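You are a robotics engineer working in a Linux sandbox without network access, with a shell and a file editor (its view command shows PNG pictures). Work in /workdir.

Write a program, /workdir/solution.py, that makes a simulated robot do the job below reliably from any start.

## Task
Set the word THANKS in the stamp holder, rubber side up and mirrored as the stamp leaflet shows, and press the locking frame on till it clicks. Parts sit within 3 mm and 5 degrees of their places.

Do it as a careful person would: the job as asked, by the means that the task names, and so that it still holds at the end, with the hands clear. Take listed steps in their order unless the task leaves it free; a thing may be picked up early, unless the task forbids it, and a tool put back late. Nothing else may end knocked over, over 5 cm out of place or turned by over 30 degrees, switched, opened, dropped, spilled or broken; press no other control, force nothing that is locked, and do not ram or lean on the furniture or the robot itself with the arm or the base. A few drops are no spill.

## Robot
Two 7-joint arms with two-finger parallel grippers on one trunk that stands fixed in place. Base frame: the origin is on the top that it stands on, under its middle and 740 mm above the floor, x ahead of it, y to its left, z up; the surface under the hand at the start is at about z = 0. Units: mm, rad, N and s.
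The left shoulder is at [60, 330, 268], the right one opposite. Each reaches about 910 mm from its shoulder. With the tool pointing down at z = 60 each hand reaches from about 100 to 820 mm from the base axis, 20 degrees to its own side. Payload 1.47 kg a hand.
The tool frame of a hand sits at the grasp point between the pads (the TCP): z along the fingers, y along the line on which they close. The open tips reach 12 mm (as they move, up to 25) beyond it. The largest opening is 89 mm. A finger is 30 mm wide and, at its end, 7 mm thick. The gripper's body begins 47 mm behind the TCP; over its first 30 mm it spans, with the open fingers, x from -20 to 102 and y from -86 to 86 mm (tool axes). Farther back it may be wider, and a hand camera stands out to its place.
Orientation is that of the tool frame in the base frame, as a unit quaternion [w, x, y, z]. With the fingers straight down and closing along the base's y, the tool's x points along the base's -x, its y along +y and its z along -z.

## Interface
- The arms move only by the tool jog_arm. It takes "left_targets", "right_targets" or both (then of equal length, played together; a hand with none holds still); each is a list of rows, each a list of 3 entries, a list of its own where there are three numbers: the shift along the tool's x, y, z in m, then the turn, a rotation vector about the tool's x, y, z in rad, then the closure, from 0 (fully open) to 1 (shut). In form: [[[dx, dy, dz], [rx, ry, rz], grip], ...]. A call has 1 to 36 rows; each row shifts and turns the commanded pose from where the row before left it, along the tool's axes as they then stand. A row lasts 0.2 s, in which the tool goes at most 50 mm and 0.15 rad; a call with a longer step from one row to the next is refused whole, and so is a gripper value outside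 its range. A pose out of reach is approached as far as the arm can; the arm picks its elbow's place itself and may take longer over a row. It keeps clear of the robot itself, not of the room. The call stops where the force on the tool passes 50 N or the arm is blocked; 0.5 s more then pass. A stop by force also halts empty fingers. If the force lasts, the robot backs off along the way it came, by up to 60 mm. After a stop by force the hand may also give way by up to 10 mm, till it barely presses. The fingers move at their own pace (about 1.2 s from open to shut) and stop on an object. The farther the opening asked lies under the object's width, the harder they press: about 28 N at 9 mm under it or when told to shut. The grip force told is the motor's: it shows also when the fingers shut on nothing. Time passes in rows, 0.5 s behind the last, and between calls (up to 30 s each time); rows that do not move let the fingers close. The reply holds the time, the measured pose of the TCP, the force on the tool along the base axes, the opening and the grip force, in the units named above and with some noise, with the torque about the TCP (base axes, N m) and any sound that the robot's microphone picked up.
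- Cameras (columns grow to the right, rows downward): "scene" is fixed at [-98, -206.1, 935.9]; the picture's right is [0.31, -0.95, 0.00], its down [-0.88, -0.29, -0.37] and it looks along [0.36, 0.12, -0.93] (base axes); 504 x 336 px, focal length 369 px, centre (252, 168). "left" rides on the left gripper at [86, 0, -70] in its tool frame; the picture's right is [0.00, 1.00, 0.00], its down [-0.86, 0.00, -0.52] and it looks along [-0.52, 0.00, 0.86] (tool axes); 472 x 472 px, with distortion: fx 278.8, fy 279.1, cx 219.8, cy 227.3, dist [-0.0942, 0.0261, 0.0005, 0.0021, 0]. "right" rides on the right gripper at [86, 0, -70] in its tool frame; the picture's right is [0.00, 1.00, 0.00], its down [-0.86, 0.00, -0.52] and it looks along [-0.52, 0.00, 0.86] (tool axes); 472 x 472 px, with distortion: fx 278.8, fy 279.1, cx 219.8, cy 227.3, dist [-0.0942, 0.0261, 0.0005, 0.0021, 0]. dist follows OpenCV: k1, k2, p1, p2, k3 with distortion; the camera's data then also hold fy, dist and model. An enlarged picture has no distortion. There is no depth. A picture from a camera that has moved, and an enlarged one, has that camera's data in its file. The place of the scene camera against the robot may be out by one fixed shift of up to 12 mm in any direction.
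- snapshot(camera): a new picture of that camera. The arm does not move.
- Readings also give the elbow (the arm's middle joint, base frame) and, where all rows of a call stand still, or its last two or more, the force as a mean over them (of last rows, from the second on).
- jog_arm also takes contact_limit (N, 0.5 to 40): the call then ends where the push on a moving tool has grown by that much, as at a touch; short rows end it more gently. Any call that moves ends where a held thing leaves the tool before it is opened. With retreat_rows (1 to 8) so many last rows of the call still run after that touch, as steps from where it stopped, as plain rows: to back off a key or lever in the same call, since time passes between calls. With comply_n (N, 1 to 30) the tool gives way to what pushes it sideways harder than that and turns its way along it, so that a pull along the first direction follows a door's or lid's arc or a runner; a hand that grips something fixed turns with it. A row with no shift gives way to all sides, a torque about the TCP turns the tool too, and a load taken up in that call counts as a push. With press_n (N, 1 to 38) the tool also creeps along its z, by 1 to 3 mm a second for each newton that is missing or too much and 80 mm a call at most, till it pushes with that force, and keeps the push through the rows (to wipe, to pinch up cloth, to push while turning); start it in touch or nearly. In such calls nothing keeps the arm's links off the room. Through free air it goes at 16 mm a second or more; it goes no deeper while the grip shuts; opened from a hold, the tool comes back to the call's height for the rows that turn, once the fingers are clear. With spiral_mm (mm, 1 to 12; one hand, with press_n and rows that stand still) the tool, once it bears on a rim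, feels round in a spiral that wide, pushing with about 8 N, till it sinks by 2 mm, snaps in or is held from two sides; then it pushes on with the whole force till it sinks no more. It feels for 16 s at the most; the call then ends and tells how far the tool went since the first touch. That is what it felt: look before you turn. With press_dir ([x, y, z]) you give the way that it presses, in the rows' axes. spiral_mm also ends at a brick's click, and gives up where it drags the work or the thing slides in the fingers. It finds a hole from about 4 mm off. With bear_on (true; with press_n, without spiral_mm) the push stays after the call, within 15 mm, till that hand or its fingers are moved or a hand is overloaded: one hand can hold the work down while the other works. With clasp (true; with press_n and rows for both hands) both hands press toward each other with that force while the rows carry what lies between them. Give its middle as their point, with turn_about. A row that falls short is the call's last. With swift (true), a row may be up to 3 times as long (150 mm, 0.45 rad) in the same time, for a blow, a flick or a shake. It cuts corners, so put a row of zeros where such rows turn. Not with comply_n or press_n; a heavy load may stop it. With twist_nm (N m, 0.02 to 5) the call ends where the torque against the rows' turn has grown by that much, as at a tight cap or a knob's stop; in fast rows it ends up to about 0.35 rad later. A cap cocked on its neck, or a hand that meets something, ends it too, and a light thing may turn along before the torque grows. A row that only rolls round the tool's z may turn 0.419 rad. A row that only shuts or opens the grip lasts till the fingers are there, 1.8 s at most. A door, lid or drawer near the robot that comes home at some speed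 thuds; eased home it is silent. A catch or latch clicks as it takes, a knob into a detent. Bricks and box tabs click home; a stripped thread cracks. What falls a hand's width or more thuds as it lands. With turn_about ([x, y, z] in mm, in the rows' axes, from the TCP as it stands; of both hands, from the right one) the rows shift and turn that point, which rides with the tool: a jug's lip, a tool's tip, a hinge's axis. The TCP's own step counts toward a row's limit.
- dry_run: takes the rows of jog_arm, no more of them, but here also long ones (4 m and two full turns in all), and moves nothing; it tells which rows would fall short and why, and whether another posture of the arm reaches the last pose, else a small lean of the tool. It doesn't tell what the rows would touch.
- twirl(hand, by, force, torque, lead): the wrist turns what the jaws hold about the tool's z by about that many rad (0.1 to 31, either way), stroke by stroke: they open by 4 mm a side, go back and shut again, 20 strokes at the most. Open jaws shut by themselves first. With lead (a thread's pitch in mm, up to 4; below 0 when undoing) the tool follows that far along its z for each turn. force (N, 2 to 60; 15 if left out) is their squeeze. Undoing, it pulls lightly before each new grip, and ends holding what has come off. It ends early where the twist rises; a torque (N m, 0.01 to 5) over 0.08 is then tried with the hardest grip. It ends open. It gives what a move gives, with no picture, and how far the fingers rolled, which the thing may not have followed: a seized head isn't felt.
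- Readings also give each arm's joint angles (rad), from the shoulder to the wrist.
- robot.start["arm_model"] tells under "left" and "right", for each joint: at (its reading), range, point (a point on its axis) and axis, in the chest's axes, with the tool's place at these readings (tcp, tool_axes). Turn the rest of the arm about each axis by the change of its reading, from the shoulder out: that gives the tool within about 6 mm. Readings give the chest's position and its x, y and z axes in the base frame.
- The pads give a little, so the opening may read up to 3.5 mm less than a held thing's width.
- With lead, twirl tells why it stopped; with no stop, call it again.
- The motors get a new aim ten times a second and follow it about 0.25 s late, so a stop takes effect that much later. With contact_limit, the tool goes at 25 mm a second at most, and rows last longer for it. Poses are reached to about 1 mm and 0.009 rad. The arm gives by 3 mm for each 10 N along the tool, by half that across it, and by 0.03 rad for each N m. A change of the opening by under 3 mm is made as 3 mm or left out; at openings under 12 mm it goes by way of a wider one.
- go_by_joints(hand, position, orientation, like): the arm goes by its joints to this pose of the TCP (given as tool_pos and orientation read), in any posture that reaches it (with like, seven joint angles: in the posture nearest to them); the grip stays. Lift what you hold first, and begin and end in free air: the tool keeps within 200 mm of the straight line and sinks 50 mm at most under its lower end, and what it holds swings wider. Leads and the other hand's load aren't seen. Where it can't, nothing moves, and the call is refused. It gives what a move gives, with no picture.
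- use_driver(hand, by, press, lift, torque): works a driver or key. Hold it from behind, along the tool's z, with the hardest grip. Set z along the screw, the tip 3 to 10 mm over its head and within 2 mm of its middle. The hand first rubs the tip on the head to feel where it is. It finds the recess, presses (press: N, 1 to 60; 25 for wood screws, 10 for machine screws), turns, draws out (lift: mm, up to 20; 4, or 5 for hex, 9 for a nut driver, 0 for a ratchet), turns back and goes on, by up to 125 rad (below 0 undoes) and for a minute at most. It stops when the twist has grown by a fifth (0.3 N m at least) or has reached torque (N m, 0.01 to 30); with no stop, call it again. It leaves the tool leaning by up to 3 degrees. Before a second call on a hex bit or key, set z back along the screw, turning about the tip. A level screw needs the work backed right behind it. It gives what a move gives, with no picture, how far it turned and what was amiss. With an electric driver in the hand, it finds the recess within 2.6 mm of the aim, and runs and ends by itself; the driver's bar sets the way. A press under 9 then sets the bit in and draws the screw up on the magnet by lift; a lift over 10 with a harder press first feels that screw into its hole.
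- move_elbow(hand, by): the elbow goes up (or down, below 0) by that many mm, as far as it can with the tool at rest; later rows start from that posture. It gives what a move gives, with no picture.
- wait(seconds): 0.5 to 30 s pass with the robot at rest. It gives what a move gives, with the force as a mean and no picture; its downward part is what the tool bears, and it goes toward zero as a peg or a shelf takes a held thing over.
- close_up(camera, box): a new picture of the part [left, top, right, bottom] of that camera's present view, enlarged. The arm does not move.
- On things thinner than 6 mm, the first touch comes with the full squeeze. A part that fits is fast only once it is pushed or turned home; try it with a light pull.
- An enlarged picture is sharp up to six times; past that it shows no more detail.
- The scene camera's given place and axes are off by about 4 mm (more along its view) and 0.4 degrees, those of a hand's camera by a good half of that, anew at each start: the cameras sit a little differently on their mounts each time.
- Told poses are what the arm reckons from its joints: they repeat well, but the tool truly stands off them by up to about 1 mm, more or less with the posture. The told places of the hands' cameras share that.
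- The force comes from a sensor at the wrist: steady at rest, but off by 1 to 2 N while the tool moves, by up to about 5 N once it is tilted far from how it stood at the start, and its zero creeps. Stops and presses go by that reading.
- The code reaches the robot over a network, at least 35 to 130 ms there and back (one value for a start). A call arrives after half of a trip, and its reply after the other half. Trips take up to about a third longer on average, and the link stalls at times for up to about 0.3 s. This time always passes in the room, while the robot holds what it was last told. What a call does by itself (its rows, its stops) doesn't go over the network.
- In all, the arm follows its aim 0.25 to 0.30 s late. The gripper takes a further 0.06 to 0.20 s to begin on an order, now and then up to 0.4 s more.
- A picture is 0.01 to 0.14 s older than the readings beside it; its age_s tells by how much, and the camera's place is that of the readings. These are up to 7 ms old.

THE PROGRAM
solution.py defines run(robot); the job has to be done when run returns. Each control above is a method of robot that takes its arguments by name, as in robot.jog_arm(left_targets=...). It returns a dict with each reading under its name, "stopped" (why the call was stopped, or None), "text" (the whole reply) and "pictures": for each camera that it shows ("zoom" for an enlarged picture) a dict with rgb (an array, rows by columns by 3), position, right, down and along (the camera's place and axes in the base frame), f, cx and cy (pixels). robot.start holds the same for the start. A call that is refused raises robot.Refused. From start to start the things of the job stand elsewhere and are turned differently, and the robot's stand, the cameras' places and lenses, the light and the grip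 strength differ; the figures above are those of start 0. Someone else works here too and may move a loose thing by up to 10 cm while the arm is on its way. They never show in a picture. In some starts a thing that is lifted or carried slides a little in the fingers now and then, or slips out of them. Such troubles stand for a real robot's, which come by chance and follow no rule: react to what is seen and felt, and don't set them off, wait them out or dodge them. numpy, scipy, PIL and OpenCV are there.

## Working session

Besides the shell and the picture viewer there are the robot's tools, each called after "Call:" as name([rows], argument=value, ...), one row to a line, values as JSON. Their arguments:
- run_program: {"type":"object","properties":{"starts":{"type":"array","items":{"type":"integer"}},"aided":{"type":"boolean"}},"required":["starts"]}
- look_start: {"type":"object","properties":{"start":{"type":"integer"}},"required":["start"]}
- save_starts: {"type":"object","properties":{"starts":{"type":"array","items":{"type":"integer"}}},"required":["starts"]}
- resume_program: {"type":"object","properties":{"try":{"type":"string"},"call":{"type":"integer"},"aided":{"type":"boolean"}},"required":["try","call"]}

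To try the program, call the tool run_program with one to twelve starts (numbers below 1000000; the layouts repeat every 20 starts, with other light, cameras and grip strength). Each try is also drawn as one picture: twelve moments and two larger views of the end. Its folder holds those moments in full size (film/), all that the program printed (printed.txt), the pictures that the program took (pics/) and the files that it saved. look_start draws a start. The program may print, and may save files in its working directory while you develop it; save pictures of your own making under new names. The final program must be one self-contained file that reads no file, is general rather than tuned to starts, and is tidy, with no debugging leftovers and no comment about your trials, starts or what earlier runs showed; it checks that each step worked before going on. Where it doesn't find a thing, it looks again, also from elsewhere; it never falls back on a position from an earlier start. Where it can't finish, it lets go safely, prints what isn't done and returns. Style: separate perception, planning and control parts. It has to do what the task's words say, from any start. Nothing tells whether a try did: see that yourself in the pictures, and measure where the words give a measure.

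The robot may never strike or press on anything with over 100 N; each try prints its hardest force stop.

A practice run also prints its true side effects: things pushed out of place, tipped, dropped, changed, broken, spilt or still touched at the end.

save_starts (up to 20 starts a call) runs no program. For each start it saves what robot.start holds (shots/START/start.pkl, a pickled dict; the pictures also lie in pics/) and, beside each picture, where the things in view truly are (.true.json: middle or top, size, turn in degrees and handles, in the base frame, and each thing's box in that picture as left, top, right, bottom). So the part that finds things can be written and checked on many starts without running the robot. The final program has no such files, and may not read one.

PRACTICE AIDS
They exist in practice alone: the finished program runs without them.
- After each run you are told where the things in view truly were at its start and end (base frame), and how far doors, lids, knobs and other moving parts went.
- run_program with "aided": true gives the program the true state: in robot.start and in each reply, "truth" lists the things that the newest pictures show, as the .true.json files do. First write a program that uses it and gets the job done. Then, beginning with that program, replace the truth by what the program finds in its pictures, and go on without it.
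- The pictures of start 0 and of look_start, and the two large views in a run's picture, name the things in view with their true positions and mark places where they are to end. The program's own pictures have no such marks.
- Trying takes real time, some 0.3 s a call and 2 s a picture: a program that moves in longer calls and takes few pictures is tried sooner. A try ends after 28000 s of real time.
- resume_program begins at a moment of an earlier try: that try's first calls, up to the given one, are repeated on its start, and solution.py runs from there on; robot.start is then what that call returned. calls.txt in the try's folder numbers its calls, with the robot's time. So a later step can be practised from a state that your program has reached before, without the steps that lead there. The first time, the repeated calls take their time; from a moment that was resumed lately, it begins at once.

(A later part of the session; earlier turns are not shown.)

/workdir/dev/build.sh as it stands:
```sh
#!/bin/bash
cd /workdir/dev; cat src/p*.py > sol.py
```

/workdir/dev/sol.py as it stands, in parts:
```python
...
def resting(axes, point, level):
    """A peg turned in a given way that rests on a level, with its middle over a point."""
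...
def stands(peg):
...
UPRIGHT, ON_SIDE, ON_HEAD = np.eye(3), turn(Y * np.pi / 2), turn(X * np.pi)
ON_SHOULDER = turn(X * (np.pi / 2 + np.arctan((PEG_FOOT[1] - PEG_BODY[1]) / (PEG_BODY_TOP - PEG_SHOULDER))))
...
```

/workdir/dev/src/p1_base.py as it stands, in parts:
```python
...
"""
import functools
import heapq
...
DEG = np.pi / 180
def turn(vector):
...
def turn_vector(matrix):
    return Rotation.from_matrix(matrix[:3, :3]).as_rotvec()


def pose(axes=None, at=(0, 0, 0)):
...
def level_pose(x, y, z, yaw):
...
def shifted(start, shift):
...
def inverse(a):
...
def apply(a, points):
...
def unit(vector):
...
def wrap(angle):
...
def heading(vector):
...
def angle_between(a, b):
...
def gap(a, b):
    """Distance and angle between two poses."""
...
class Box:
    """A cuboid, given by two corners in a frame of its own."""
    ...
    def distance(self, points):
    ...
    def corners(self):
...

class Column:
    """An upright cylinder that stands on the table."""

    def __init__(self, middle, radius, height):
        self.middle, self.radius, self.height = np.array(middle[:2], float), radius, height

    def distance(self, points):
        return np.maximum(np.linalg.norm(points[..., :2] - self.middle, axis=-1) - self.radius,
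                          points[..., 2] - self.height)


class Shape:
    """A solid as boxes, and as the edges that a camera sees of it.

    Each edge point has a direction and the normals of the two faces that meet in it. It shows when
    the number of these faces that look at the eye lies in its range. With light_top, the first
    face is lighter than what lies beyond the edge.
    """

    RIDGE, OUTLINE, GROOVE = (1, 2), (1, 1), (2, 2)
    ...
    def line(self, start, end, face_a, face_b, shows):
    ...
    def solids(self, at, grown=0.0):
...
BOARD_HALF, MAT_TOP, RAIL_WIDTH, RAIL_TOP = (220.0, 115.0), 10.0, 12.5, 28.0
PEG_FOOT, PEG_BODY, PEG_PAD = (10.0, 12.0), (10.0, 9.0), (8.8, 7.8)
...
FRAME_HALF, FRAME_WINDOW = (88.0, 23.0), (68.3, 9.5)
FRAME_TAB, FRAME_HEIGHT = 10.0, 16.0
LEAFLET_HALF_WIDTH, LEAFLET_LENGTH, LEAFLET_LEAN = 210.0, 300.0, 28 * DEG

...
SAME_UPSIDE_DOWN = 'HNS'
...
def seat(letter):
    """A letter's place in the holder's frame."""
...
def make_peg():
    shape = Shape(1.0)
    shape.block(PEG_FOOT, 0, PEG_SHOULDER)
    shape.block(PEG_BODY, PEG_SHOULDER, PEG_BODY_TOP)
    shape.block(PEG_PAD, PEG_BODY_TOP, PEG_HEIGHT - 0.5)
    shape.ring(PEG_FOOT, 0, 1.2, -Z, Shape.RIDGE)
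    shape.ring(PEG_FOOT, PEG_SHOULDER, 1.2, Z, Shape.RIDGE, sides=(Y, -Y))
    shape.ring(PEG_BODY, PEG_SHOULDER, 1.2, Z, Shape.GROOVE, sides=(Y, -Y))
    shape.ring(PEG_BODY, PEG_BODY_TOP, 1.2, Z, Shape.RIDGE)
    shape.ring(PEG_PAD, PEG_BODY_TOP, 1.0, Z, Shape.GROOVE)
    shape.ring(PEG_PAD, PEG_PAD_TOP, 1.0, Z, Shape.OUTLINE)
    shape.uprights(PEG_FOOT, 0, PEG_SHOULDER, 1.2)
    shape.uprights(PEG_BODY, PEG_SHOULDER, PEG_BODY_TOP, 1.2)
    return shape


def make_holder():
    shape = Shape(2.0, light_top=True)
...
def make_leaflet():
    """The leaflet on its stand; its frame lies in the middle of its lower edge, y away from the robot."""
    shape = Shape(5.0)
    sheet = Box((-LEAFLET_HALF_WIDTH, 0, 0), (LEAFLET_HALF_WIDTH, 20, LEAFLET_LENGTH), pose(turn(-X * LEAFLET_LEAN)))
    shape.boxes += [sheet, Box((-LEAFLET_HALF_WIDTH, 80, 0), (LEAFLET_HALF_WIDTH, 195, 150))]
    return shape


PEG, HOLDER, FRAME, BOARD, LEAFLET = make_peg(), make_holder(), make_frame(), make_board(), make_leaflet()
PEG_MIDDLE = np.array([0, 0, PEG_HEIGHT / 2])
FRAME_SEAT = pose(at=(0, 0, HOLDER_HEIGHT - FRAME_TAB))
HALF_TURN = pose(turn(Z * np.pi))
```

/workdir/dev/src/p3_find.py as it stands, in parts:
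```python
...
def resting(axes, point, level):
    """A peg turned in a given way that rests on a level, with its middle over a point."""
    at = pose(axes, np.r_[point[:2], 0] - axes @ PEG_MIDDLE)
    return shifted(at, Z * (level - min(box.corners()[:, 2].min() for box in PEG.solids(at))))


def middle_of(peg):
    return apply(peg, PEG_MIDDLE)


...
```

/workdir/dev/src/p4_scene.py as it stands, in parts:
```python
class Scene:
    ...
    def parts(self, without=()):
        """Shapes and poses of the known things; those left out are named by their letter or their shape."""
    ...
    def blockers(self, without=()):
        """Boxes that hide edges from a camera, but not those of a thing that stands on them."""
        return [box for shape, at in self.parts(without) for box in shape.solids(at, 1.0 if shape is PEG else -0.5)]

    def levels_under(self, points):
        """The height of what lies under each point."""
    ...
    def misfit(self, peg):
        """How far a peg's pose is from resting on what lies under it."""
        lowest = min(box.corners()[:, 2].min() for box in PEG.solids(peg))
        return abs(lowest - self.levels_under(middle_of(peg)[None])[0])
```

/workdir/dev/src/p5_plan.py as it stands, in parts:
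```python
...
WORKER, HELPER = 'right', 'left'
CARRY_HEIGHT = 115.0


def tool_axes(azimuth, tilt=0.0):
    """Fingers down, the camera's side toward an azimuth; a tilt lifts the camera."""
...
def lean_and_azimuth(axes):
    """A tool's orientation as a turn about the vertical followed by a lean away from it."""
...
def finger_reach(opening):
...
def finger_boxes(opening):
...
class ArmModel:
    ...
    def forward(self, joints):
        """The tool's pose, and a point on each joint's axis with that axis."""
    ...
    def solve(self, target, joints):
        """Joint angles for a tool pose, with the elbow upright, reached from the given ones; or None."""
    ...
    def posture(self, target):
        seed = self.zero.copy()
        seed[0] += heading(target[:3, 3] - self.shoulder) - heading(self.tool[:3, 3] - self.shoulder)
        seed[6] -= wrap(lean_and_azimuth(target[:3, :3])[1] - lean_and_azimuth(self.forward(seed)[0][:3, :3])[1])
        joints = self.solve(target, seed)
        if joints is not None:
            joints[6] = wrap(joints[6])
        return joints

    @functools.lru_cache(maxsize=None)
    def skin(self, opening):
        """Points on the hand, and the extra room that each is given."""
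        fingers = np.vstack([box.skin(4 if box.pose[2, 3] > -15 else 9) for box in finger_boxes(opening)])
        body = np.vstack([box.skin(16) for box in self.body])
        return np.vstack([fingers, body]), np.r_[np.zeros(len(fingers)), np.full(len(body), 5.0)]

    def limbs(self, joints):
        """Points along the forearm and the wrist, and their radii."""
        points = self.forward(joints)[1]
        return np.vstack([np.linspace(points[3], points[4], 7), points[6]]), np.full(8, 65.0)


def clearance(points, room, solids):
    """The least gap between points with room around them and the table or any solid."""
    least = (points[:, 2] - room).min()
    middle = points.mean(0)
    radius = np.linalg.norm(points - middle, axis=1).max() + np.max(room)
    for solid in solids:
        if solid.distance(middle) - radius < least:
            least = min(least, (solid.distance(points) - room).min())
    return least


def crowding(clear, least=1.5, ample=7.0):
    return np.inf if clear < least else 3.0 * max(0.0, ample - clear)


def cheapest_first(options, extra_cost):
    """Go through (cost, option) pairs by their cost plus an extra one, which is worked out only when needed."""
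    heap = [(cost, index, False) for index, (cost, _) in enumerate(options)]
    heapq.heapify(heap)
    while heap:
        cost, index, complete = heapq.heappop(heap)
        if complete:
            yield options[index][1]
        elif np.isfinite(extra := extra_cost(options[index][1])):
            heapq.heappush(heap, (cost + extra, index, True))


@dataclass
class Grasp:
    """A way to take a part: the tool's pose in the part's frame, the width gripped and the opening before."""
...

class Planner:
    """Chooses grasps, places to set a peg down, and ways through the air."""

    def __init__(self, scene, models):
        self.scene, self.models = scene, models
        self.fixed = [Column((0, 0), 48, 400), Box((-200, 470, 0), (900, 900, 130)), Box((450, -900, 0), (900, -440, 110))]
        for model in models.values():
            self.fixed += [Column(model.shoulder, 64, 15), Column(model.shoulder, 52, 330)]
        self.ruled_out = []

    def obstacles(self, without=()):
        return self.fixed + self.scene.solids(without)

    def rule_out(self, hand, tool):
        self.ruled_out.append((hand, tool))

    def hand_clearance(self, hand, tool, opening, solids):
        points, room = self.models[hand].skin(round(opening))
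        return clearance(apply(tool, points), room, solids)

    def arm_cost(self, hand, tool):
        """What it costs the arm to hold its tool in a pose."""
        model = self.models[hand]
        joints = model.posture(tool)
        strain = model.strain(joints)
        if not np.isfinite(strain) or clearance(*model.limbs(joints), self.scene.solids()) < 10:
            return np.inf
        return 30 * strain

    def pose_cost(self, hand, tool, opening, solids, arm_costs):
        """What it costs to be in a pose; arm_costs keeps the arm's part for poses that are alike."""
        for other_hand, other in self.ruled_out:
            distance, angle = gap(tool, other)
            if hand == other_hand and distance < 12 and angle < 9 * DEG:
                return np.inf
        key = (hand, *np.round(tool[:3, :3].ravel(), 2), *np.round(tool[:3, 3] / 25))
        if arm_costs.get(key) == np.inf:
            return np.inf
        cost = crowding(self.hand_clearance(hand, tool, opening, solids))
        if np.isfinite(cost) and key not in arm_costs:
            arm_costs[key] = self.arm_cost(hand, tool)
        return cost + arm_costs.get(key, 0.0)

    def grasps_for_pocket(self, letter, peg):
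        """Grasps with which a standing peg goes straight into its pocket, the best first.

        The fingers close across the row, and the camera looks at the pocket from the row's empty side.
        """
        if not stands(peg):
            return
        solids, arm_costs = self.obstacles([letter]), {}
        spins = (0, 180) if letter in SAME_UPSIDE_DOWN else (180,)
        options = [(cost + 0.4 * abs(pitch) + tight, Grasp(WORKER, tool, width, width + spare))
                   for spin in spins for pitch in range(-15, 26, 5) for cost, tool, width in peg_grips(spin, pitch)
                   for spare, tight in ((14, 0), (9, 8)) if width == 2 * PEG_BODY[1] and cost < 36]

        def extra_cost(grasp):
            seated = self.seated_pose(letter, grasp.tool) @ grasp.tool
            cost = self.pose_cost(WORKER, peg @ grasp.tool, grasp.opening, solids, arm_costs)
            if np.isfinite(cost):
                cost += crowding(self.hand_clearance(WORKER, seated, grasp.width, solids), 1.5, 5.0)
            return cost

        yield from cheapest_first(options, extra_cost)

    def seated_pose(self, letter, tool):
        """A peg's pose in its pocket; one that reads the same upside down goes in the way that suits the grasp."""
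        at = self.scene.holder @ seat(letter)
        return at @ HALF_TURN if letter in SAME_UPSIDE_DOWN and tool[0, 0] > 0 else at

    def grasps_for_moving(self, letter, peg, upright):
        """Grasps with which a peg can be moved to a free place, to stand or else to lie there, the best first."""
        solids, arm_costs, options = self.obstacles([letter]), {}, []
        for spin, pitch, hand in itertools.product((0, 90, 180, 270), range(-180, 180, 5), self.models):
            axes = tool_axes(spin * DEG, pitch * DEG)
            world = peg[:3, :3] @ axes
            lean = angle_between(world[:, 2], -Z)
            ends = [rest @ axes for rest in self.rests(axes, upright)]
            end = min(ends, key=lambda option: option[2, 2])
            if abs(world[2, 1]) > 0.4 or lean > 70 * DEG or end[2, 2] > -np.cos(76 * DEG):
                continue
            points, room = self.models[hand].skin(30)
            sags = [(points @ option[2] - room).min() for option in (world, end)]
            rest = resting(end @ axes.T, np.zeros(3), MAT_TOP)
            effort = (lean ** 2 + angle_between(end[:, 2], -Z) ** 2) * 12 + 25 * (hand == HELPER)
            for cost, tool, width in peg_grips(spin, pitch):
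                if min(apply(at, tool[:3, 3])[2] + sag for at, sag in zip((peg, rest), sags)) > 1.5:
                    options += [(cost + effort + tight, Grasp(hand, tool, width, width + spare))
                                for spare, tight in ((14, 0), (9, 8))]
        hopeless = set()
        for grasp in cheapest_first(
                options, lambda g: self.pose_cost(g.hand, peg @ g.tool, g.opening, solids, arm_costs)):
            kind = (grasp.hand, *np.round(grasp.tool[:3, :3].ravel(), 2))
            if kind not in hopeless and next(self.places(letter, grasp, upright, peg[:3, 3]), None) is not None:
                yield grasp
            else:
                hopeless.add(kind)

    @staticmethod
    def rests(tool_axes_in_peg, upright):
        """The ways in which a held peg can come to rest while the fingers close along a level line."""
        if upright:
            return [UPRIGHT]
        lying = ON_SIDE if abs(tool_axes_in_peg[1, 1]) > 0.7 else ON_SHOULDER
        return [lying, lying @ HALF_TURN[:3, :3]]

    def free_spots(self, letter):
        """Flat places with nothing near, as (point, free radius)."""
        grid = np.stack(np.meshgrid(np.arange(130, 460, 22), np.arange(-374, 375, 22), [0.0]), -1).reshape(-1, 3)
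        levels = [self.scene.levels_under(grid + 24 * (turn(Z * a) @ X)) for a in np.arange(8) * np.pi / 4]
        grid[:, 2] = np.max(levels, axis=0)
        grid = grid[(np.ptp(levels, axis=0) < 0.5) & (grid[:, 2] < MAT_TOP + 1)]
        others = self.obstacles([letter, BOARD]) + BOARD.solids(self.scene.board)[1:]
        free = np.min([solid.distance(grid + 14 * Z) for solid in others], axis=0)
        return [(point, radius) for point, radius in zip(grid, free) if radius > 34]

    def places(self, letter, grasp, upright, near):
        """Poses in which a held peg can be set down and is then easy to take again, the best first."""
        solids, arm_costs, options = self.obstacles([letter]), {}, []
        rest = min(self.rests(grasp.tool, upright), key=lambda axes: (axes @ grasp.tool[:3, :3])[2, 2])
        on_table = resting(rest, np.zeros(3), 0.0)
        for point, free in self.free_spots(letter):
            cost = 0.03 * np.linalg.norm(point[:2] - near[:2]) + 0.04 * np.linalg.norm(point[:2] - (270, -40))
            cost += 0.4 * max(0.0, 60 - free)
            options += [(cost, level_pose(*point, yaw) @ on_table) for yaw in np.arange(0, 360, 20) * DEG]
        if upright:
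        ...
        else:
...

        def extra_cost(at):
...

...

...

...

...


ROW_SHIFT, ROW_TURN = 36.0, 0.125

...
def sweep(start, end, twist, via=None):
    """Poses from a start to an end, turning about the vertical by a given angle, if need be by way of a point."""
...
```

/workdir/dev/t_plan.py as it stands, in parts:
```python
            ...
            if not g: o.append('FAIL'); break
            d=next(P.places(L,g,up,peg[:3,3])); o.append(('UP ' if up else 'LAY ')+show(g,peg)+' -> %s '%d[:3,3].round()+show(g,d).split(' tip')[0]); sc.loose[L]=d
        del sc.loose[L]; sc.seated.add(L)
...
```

```bash
cd /workdir/dev; python3 - <<'E'
p='src/p1_base.py'; s=open(p).read()
s=s.replace("    return Rotation.from_matrix(matrix[:3, :3]).as_rotvec()","    return cv2.Rodrigues(np.ascontiguousarray(matrix[:3, :3]))[0].ravel()")
s=s[:s.index("class Column:")]+s[s.index("class Shape:"):]
old=s[s.index("    sheet = Box("):s.index("    return shape\n\n\nPEG, HOLDER")]
s=s.replace(old,'''    for top in np.linspace(0, LEAFLET_HEIGHT, 19)[1:]:
        front = (top - LEAFLET_HEIGHT / 18) * np.tan(LEAFLET_LEAN)
        shape.boxes.append(Box((-LEAFLET_HALF_WIDTH, front, 0), (LEAFLET_HALF_WIDTH, LEAFLET_DEPTH, top)))
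''')
s=s.replace("LEAFLET_HALF_WIDTH, LEAFLET_LENGTH, LEAFLET_LEAN = 210.0, 300.0, 28 * DEG","LEAFLET_HALF_WIDTH, LEAFLET_DEPTH, LEAFLET_HEIGHT, LEAFLET_LEAN = 210.0, 195.0, 265.0, 28 * DEG")
open(p,'w').write(s)
p='src/p4_scene.py'; s=open(p).read()
s=s.replace("        return [box for shape, at in self.parts(without) for box in shape.solids(at, 1.0 if shape is PEG else -0.5)]",
"        return [box for shape, at in self.parts([*without, LEAFLET])\n                for box in shape.solids(at, 1.0 if shape is PEG else -0.5)]")
open(p,'w').write(s)

p='src/p5_plan.py'; s=open(p).read()
s=s.replace('''        seed[0] += heading(target[:3, 3] - self.shoulder) - heading(self.tool[:3, 3] - self.shoulder)
        seed[6] -= wrap(lean_and_azimuth(target[:3, :3])[1] - lean_and_azimuth(self.forward(seed)[0][:3, :3])[1])
''','''        seed[0] += self.axes[0, 2] * (heading(target[:3, 3] - self.shoulder) - heading(self.tool[:3, 3] - self.shoulder))
        tool, _, axes = self.forward(seed)
        seed[6] += axes[6, 2] * wrap(lean_and_azimuth(target[:3, :3])[1] - lean_and_azimuth(tool[:3, :3])[1])
''')
a=s.index("    @functools.lru_cache(maxsize=None)\n    def skin"); b=s.index("def cheapest_first")
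s=s[:a]+'''    @functools.lru_cache(maxsize=None)
    def skin(self, opening):
        """Points on the hand, and for each by how many grades it needs more room than a fingertip."""
        fingers = np.vstack([box.skin(3 if box.pose[2, 3] > -15 else 7) for box in finger_boxes(opening)])
        body = np.vstack([box.skin(13) for box in self.body])
        return np.vstack([fingers, body]), np.repeat((0, 2), (len(fingers), len(body)))

    def limbs(self, joints):
        """Points around the forearm and the wrist."""
        points = self.forward(joints)[1]
        middles = np.vstack([np.linspace(points[3], points[4], 7), points[6]])
        return (middles[:, None] + 60 * unit(np.array(list(itertools.product((-1, 0, 1), repeat=3))))).reshape(-1, 3)


class Relief:
    """The height of the obstacles over the table, swollen by each of several margins (its grades)."""

    MARGINS = (1.5, 3, 5, 7.5, 10, 13)
    CORNER, SIZE = np.array([-100, -650]), np.array([800, 1300])

    def __init__(self, boxes, columns):
        heights = np.zeros(self.SIZE[::-1], np.float32)
        outlines = [(corners[:, 2].max(), corners[:, :2]) for corners in (box.corners() for box in boxes)]
        circle = np.array([turn(Z * angle)[:2, 0] for angle in np.arange(24) * np.pi / 12])
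        outlines += [(top, middle[:2] + radius * circle) for middle, radius, top in columns]
        for top, outline in sorted(outlines, key=lambda pair: pair[0]):
            cv2.fillConvexPoly(heights, cv2.convexHull(np.int32(np.round(16 * (outline - self.CORNER)))), top, shift=4)
        self.layers, swollen = [], 0
        for margin in self.MARGINS:
            size = 2 * (int(margin) - swollen) + 1
            heights, swollen = cv2.dilate(heights, cv2.getStructuringElement(cv2.MORPH_ELLIPSE, (size, size))), int(margin)
            self.layers.append(heights + margin)
        self.layers = np.array(self.layers)

    def clear(self, points, grades):
        cells = np.clip(np.rint(points[:, :2] - self.CORNER).astype(int), 0, self.SIZE - 1)
        return bool((points[:, 2] >= self.layers[grades, cells[:, 1], cells[:, 0]]).all())

    def crowding(self, points, extra_grades):
        """0 where the points have ample room, more where they have little, and infinite where they have none."""
        for grade, cost in enumerate((np.inf, 18.0, 10.0, 4.0)):
            if not self.clear(points, grade + extra_grades):
                return cost
        return 0.0


'''+s[b:]
a=s.index("class Planner:"); b=s.index("ROW_SHIFT, ROW_TURN =")
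s=s[:a]+'''class Planner:
    """Chooses grasps, places to set a peg down, and ways through the air."""

    BEYOND_VIEW = [Box((-100, 470, 0), (700, 650, 130)), Box((450, -650, 0), (700, -450, 110))]

    def __init__(self, scene, models):
        self.scene, self.models = scene, models
        self.columns = [(np.zeros(2), 48, 300)]
        for model in models.values():
            self.columns += [(model.shoulder, 64, 15), (model.shoulder, 52, 300)]
        self.ruled_out = []
        self.arm_costs = {}

    def relief(self, without=()):
        return Relief(self.BEYOND_VIEW + self.scene.solids(without), self.columns)

    def rule_out(self, hand, tool):
        self.ruled_out.append((hand, tool))

    def hand_cost(self, hand, tool, opening, relief):
        points, grades = self.models[hand].skin(round(opening))
        return relief.crowding(apply(tool, points), grades)

    def arm_cost(self, hand, tool, relief):
        """What it costs the arm to hold its tool in a pose; poses that are much alike share one answer."""
        key = (hand, *np.round(tool[:3, :3].ravel() * 12), *np.round(tool[:3, 3] / 25))
        if key not in self.arm_costs:
            model = self.models[hand]
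            joints = model.posture(tool)
            strain = model.strain(joints)
            self.arm_costs[key] = 30 * strain if np.isfinite(strain) and relief.clear(model.limbs(joints), -1) else np.inf
        return self.arm_costs[key]

    def pose_cost(self, hand, tool, opening, relief):
        cost = self.hand_cost(hand, tool, opening, relief)
        if cost == np.inf or any(hand == other_hand and np.less(gap(tool, other), (12, 9 * DEG)).all()
                                 for other_hand, other in self.ruled_out):
            return np.inf
        return cost + self.arm_cost(hand, tool, relief)

    def grasps_for_pocket(self, letter, peg):
        """Grasps with which a standing peg goes straight into its pocket, the best first.

        The fingers close across the row, and the camera looks at the pocket from the row's empty side.
        """
        if not stands(peg):
            return
        relief = self.relief([letter])
        options = [(cost + 0.4 * abs(pitch) + tight, Grasp(WORKER, tool, width, width + spare))
                   for spin in self.pocket_spins(letter) for pitch in range(-15, 26, 5)
                   for cost, tool, width in peg_grips(spin, pitch) for spare, tight in SPARE_OPENINGS
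                   if width == 2 * PEG_BODY[1] and cost < 36]

        def extra_cost(grasp):
            cost = self.hand_cost(WORKER, self.seated_pose(letter, grasp.tool) @ grasp.tool, grasp.width, relief)
            return cost if cost == np.inf else 0.5 * cost + self.pose_cost(WORKER, peg @ grasp.tool, grasp.opening, relief)

        yield from cheapest_first(options, extra_cost)

    @staticmethod
    def pocket_spins(letter):
        return (0, 180) if letter in SAME_UPSIDE_DOWN else (180,)

    def seated_pose(self, letter, tool):
        """A peg's pose in its pocket; one that reads the same upside down goes in the way that suits the grasp."""
        at = self.scene.holder @ seat(letter)
        return at @ HALF_TURN if letter in SAME_UPSIDE_DOWN and tool[0, 0] > 0 else at

    def grasps_for_moving(self, letter, peg, upright):
        """Grasps with which a peg can be moved to a free place, to stand or else to lie there, the best first."""
        relief, spots, options = self.relief([letter]), self.free_spots(letter), []
        for spin, pitch, hand in itertools.product((0, 90, 180, 270), range(-180, 180, 5), self.models):
            axes = tool_axes(spin * DEG, pitch * DEG)
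            rest = self.rest_for(axes, upright)
            turned = [peg[:3, :3] @ axes, rest @ axes]
            leans = [angle_between(option[:, 2], -Z) for option in turned]
            if abs(turned[0][2, 1]) > 0.4 or max(leans) > 76 * DEG:
                continue
            points = self.models[hand].skin(30)[0]
            sags = [(points @ option[2]).min() for option in turned]
            ends = (peg, resting(rest, np.zeros(3), MAT_TOP))
            effort = 12 * np.square(leans).sum() + 25 * (hand == HELPER)
            for cost, tool, width in peg_grips(spin, pitch):
                if min(at[2] @ tool[:, 3] + sag for at, sag in zip(ends, sags)) > 1.5:
                    options += [(cost + effort + tight, Grasp(hand, tool, width, width + spare))
                                for spare, tight in SPARE_OPENINGS]
        misses = collections.Counter()
        for grasp in cheapest_first(options, lambda g: self.pose_cost(g.hand, peg @ g.tool, g.opening, relief)):
            kind = (grasp.hand, *np.round(grasp.tool[:3, :3].ravel(), 2))
            if misses[kind] < 2 and next(self.places(letter, grasp, upright, relief, spots), None) is not None:
                yield grasp
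            else:
                misses[kind] += 1

    @staticmethod
    def rest_for(axes, upright):
        """How a peg that is held with these tool axes can rest with the tool leaning least."""
        if upright:
            return UPRIGHT
        lying = ON_SIDE if abs(axes[1, 1]) > 0.7 else ON_SHOULDER
        return min((lying, lying @ HALF_TURN[:3, :3]), key=lambda rest: rest[2] @ axes[:, 2])

    def free_spots(self, letter):
        """Flat places with nothing near and well apart from each other, as (cost, point)."""
        grid = np.stack(np.meshgrid(np.arange(130, 460, 12), np.arange(-372, 375, 12), [0.0]), -1).reshape(-1, 3)
        levels = [self.scene.levels_under(grid + 24 * (turn(Z * a) @ X)) for a in np.arange(8) * np.pi / 4]
        grid[:, 2] = np.max(levels, axis=0)
        others = self.scene.solids([letter, BOARD]) + BOARD.solids(self.scene.board)[1:]
        free = np.min([box.distance(grid + 14 * Z) for box in others]
                      + [np.linalg.norm(grid[:, :2] - middle[:2], axis=1) - radius - 50
                         for middle, radius, _ in self.columns], axis=0)
        costs = 0.4 * np.maximum(0, 60 - free) + 0.04 * np.linalg.norm(grid[:, :2] - (270, -40), axis=1)
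        costs[(np.ptp(levels, axis=0) > 0.5) | (grid[:, 2] > MAT_TOP + 1) | (free < 34)] = np.inf
        spots = []
        while np.isfinite(costs.min()):
            spots.append((costs.min(), grid[costs.argmin()]))
            costs[np.linalg.norm(grid - spots[-1][1], axis=1) < 50] = np.inf
        return spots

    def places(self, letter, grasp, upright, relief=None, spots=None):
        """Poses in which a held peg can be set down and is then easy to take again, the best first."""
        relief, spots = relief or self.relief([letter]), spots or self.free_spots(letter)
        rest = resting(self.rest_for(grasp.tool[:3, :3], upright), np.zeros(3), 0.0)
        options = [(cost, level_pose(*point, yaw) @ rest) for cost, point in spots for yaw in np.arange(0, 360, 20) * DEG]
        if upright:
            retakes = [pose(tool_axes(spin * DEG), (0, 0, 43)) for spin in self.pocket_spins(letter)]
        else:
            axes = tool_axes(90 * DEG * round(heading(rest[2, :2]) / (90 * DEG)) + np.pi, 65 * DEG)
            retakes = [inverse(rest) @ pose(rest[:3, :3] @ axes, apply(rest, (0, 0, 36)) + 24 * Z)]

        def extra_cost(at):
            cost = self.pose_cost(grasp.hand, at @ grasp.tool, grasp.width + 10, relief)
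            return cost if cost == np.inf else cost + min(self.pose_cost(WORKER, at @ tool, 34, relief) for tool in retakes)

        yield from cheapest_first(options, extra_cost)

    def grasps_for_frame(self, frame):
        """Grasps across the frame's long sides, with the camera toward the end that goes over the last letter."""
        relief, width = self.relief([FRAME]), 2 * FRAME_HALF[1]
        spin = 0 if frame[:3, 0] @ self.scene.holder[:3, 0] < 0 else np.pi
        height = FRAME_TAB + 0.3 + finger_reach(width)
        options = [(0.4 * abs(along) + tight + 20 * turned,
                    Grasp(WORKER, pose(tool_axes(spin + turned), (along, 0, height)), width, width + spare))
                   for along in range(-48, 49, 12) for spare, tight in SPARE_OPENINGS for turned in (0, np.pi)]
        yield from cheapest_first(options, lambda g: self.pose_cost(g.hand, frame @ g.tool, g.opening, relief))

    def routes(self, hand, start, joints, goal, opening, load):
        """Ways from one pose to another: up, across and down. load holds points of what is carried."""
        model, relief = self.models[hand], self.relief()
        points = np.vstack([model.skin(round(opening))[0], load])
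        short = wrap(lean_and_azimuth(goal[:3, :3])[1] - lean_and_azimuth(start[:3, :3])[1])
        twists = (short, short - np.sign(short) * 2 * np.pi)
        for via, rise, twist in itertools.product((None, (290, 0)), (0, 35, 80, 140), twists):
            floor = CARRY_HEIGHT + rise
            first, last = (shifted(at, Z * max(0.0, floor - at[2, 3])) for at in (start, goal))
            across = sweep(first, last, twist, via)
            route = line(start, first) + across + line(last, goal)
            if all(relief.clear(apply(at, points), 3) for at in across) and self.followed(model, joints, route, relief):
                yield route

    @staticmethod
    def followed(model, joints, route, relief):
        """Whether the joints can follow a route without winding the wrist to its end."""
        for at in route:
            joints = model.solve(at, joints)
            if joints is None or np.abs(joints[[4, 6]]).max() > model.range[6, 1] - 0.1:
                return False
            if not relief.clear(model.limbs(joints)[-110:], 0):
                return False
        return True


'''+s[b:]
s=s.replace("CARRY_HEIGHT = 115.0\n","CARRY_HEIGHT = 120.0\n# By how much the fingers open wider than a part, and what that costs.\nSPARE_OPENINGS = ((14, 0), (9, 8))\n")
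s=s.replace("middles = np.vstack([np.linspace(points[3], points[4], 7), points[6]])","middles = np.vstack([np.linspace(points[3], points[4], 7)[3:], points[6]])").replace("model.limbs(joints)[-110:]","model.limbs(joints)")
open(p,'w').write(s)
p='src/p1_base.py'; s=open(p).read(); s=s.replace("import functools","import collections\nimport functools"); open(p,'w').write(s)
E
./build.sh; sed -i 's/P.places(L,g,up,peg\[:3,3\])/P.places(L,g,up)/' t_plan.py; time timeout 200 python3 -u t_plan.py 0 0 1 2 3 4 7
```

```text
start 0
   T IN r az72 tilt-15 tip[ 5  0 21] w18/32 1.2s
   H UP r az58 tilt-15 tip[ 0 20 13] w20/29 -> [250. 144.  10.] r az-30 tilt-15 | IN r az60 tilt0 tip[ 6  0 16] w18/32 6.3s
   A IN r az-173 tilt5 tip[-9  0 19] w18/32 0.5s
   N IN r az-9 tilt-5 tip[ 9  0 19] w18/32 0.2s
   K IN r az175 tilt0 tip[-6  0 16] w18/32 0.1s
   S IN r az60 tilt0 tip[-6  0 16] w18/32 0.1s
start 1
start 2
   A LAY r az68 tilt-27 tip[ 0  2 24] w20/34 -> [223. 129.  23.] r az150 tilt-27 | UP r az-30 tilt-33 tip[ 0  2 19] w20/34 -> [ 394. -144.   10.] r az90 tilt65 | IN r az-0 tilt0 tip[-6  0 20] w18/32 14.2s
   K UP r az-78 tilt-25 tip[ 1  0 30] w18/27 -> [346. 144.  10.] r az0 tilt65 | IN r az180 tilt0 tip[-6  0 16] w18/32 2.7s
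start 3
   T UP r az100 tilt45 tip[-8  0 18] w18/32 -> [238. 120.  10.] r az80 tilt-45 | IN r az80 tilt0 tip[ 0  0 20] w18/32 1.8s
   H IN r az-167 tilt-5 tip[-6  0 17] w18/32 0.5s
start 4
   A IN r az13 tilt-10 tip[-6  0 19] w18/32 0.4s
start 7
   A LAY r az75 tilt-27 tip[ 0  3 16] w20/34 -> [275. 134.  23.] r az130 tilt-27 | LAY r az130 tilt-2 tip[ 0 -2 18] w20/34 -> [275. 134.  23.] r az130 tilt-2 | LAY r az130 tilt-2 tip[ 0 -2 18] w20/34 -> [275. 134.  23.] r az130 tilt-2 | LAY r az130 tilt-2 tip[ 0 -2 18] w20/34 -> [275. 134.  23.] r az130 tilt-2 22.7s
   K LAY l az-48 tilt-22 tip[ 0  0 18] w20/34 -> [ 199. -153.   23.] l az-150 tilt-22 | LAY r az30 tilt-23 tip[ 0  2 12] w20/34 -> [275. 106.  23.] r az50 tilt-23 | UP r az50 tilt-38 tip[ 0  3 16] w20/34 -> [418. 300.   0.] r az10 tilt60 | IN r az-80 tilt0 tip[-6  0 16] w18/32 21.3s
   S IN r az166 tilt25 tip[-14   0  22] w18/32 0.9s
real	1m18.192s
user	1m16.757s
sys	0m1.563s
```

```bash
cd /workdir/dev; python3 - <<'E'
p='src/p5_plan.py'; s=open(p).read()
a=s.index("            points = self.models[hand].skin(30)[0]"); b=s.index("        misses = collections")
s=s[:a]+'''            points, grades = self.models[hand].skin(30)
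            sags = [(points @ option[2] - np.take(Relief.MARGINS, grades + 1)).min() for option in turned]
            ends = (shifted(peg, -Z * lowest_of(peg)), resting(rest, np.zeros(3), 0.0))
            effort = 12 * np.square(leans).sum() + 25 * (hand == HELPER)
            for cost, tool, width in peg_grips(spin, pitch):
                if min(at[2] @ tool[:, 3] + sag for at, sag in zip(ends, sags)) > 0:
                    options += [(cost + effort + tight, Grasp(hand, tool, width, width + spare))
                                for spare, tight in SPARE_OPENINGS]
'''+s[b:]
open(p,'w').write(s)
p='src/p3_find.py'; s=open(p).read()
s=s.replace("    return shifted(at, Z * (level - min(box.corners()[:, 2].min() for box in PEG.solids(at))))","    return shifted(at, Z * (level - lowest_of(at)))")
s=s.replace('''def middle_of(peg):''','''def lowest_of(peg):
    return apply(peg, PEG_CORNERS)[:, 2].min()


def middle_of(peg):''')
open(p,'w').write(s)
p='src/p4_scene.py'; s=open(p).read()
s=s.replace('''        lowest = min(box.corners()[:, 2].min() for box in PEG.solids(peg))
        return abs(lowest - ''','''        return abs(lowest_of(peg) - ''')
open(p,'w').write(s)
p='src/p1_base.py'; s=open(p).read()
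s=s.replace("FRAME_SEAT =","PEG_CORNERS = np.vstack([box.corners() for box in PEG.boxes])\nFRAME_SEAT =")
open(p,'w').write(s)
E
./build.sh; timeout 300 python3 -u -m cProfile -s cumtime t_plan.py 0 7 2>&1 | cut -c1-300 | head -36
```

```text
start 7
   A LAY r az75 tilt-27 tip[ 0  3 16] w20/34 -> [275. 134.  23.] r az130 tilt-27 | UP r az-50 tilt-33 tip[ 0  2 22] w20/34 -> [418. 300.   0.] r az-10 tilt65 | IN r az-100 tilt0 tip[-6  0 16] w18/32 14.6s
   K LAY l az-48 tilt-22 tip[ 0  0 18] w20/34 -> [ 199. -153.   23.] l az-150 tilt-22 | UP r az30 tilt-33 tip[ 0  2 22] w20/34 -> [142. 108.  10.] r az170 tilt65 | IN r az80 tilt0 tip[-6  0 16] w18/32 10.2s
   S IN r az166 tilt25 tip[-14   0  22] w18/32 1.0s
         7613460 function calls (7597021 primitive calls) in 28.342 seconds

   Ordered by: cumulative time

   ncalls  tottime  percall  cumtime  percall filename:lineno(function)
    514/1    0.010    0.000   28.349   28.349 {built-in method builtins.exec}
        1    0.028    0.028   28.349   28.349 t_plan.py:1(<module>)
  106/102    0.003    0.000   27.178    0.266 {built-in method builtins.next}
       40    0.095    0.002   23.160    0.579 sol.py:861(cheapest_first)
       10    0.227    0.023   22.602    2.260 sol.py:982(grasps_for_moving)
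    13792    0.033    0.000   22.256    0.002 sol.py:947(pose_cost)
       16    0.050    0.003   20.220    1.264 sol.py:1033(places)
     4752    0.030    0.000   19.500    0.004 sol.py:1044(extra_cost)
     4256    0.117    0.000   18.760    0.004 sol.py:937(arm_cost)
     1337    0.031    0.000   18.003    0.013 sol.py:805(posture)
     1337    1.121    0.001   16.728    0.013 sol.py:784(solve)
    20617    2.829    0.000   11.469    0.001 sol.py:774(forward)
   178366    7.598    0.000    7.598    0.000 {Rodrigues}
   159777    0.237    0.000    6.425    0.000 sol.py:25(turn)
    17030    0.040    0.000    4.074    0.000 sol.py:933(hand_cost)
82834/82672    0.075    0.000    4.035    0.000 {built-in method builtins.min}
     1996    0.007    0.000    3.710    0.002 sol.py:1046(<genexpr>)
    17030    0.134    0.000    3.373    0.000 sol.py:853(crowding)
    30764    2.099    0.000    3.297    0.000 sol.py:849(clear)
       16    0.018    0.001    2.938    0.184 sol.py:954(grasps_for_pocket)
       71    0.006    0.000    2.920    0.041 __init__.py:1(<module>)
     3238    0.016    0.000    1.871    0.001 sol.py:967(extra_cost)
    21349    0.546    0.000    1.810    0.000 numeric.py:1556(cross)
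   167911    0.641    0.000    1.801    0.000 sol.py:33(pose)
     7042    0.027    0.000    1.626    0.000 sol.py:1001(<lambda>)
    18589    0.058    0.000    1.551    0.000 sol.py:29(turn_vector)
   164306    1.456    0.000    1.528    0.000 sol.py:53(apply)
```

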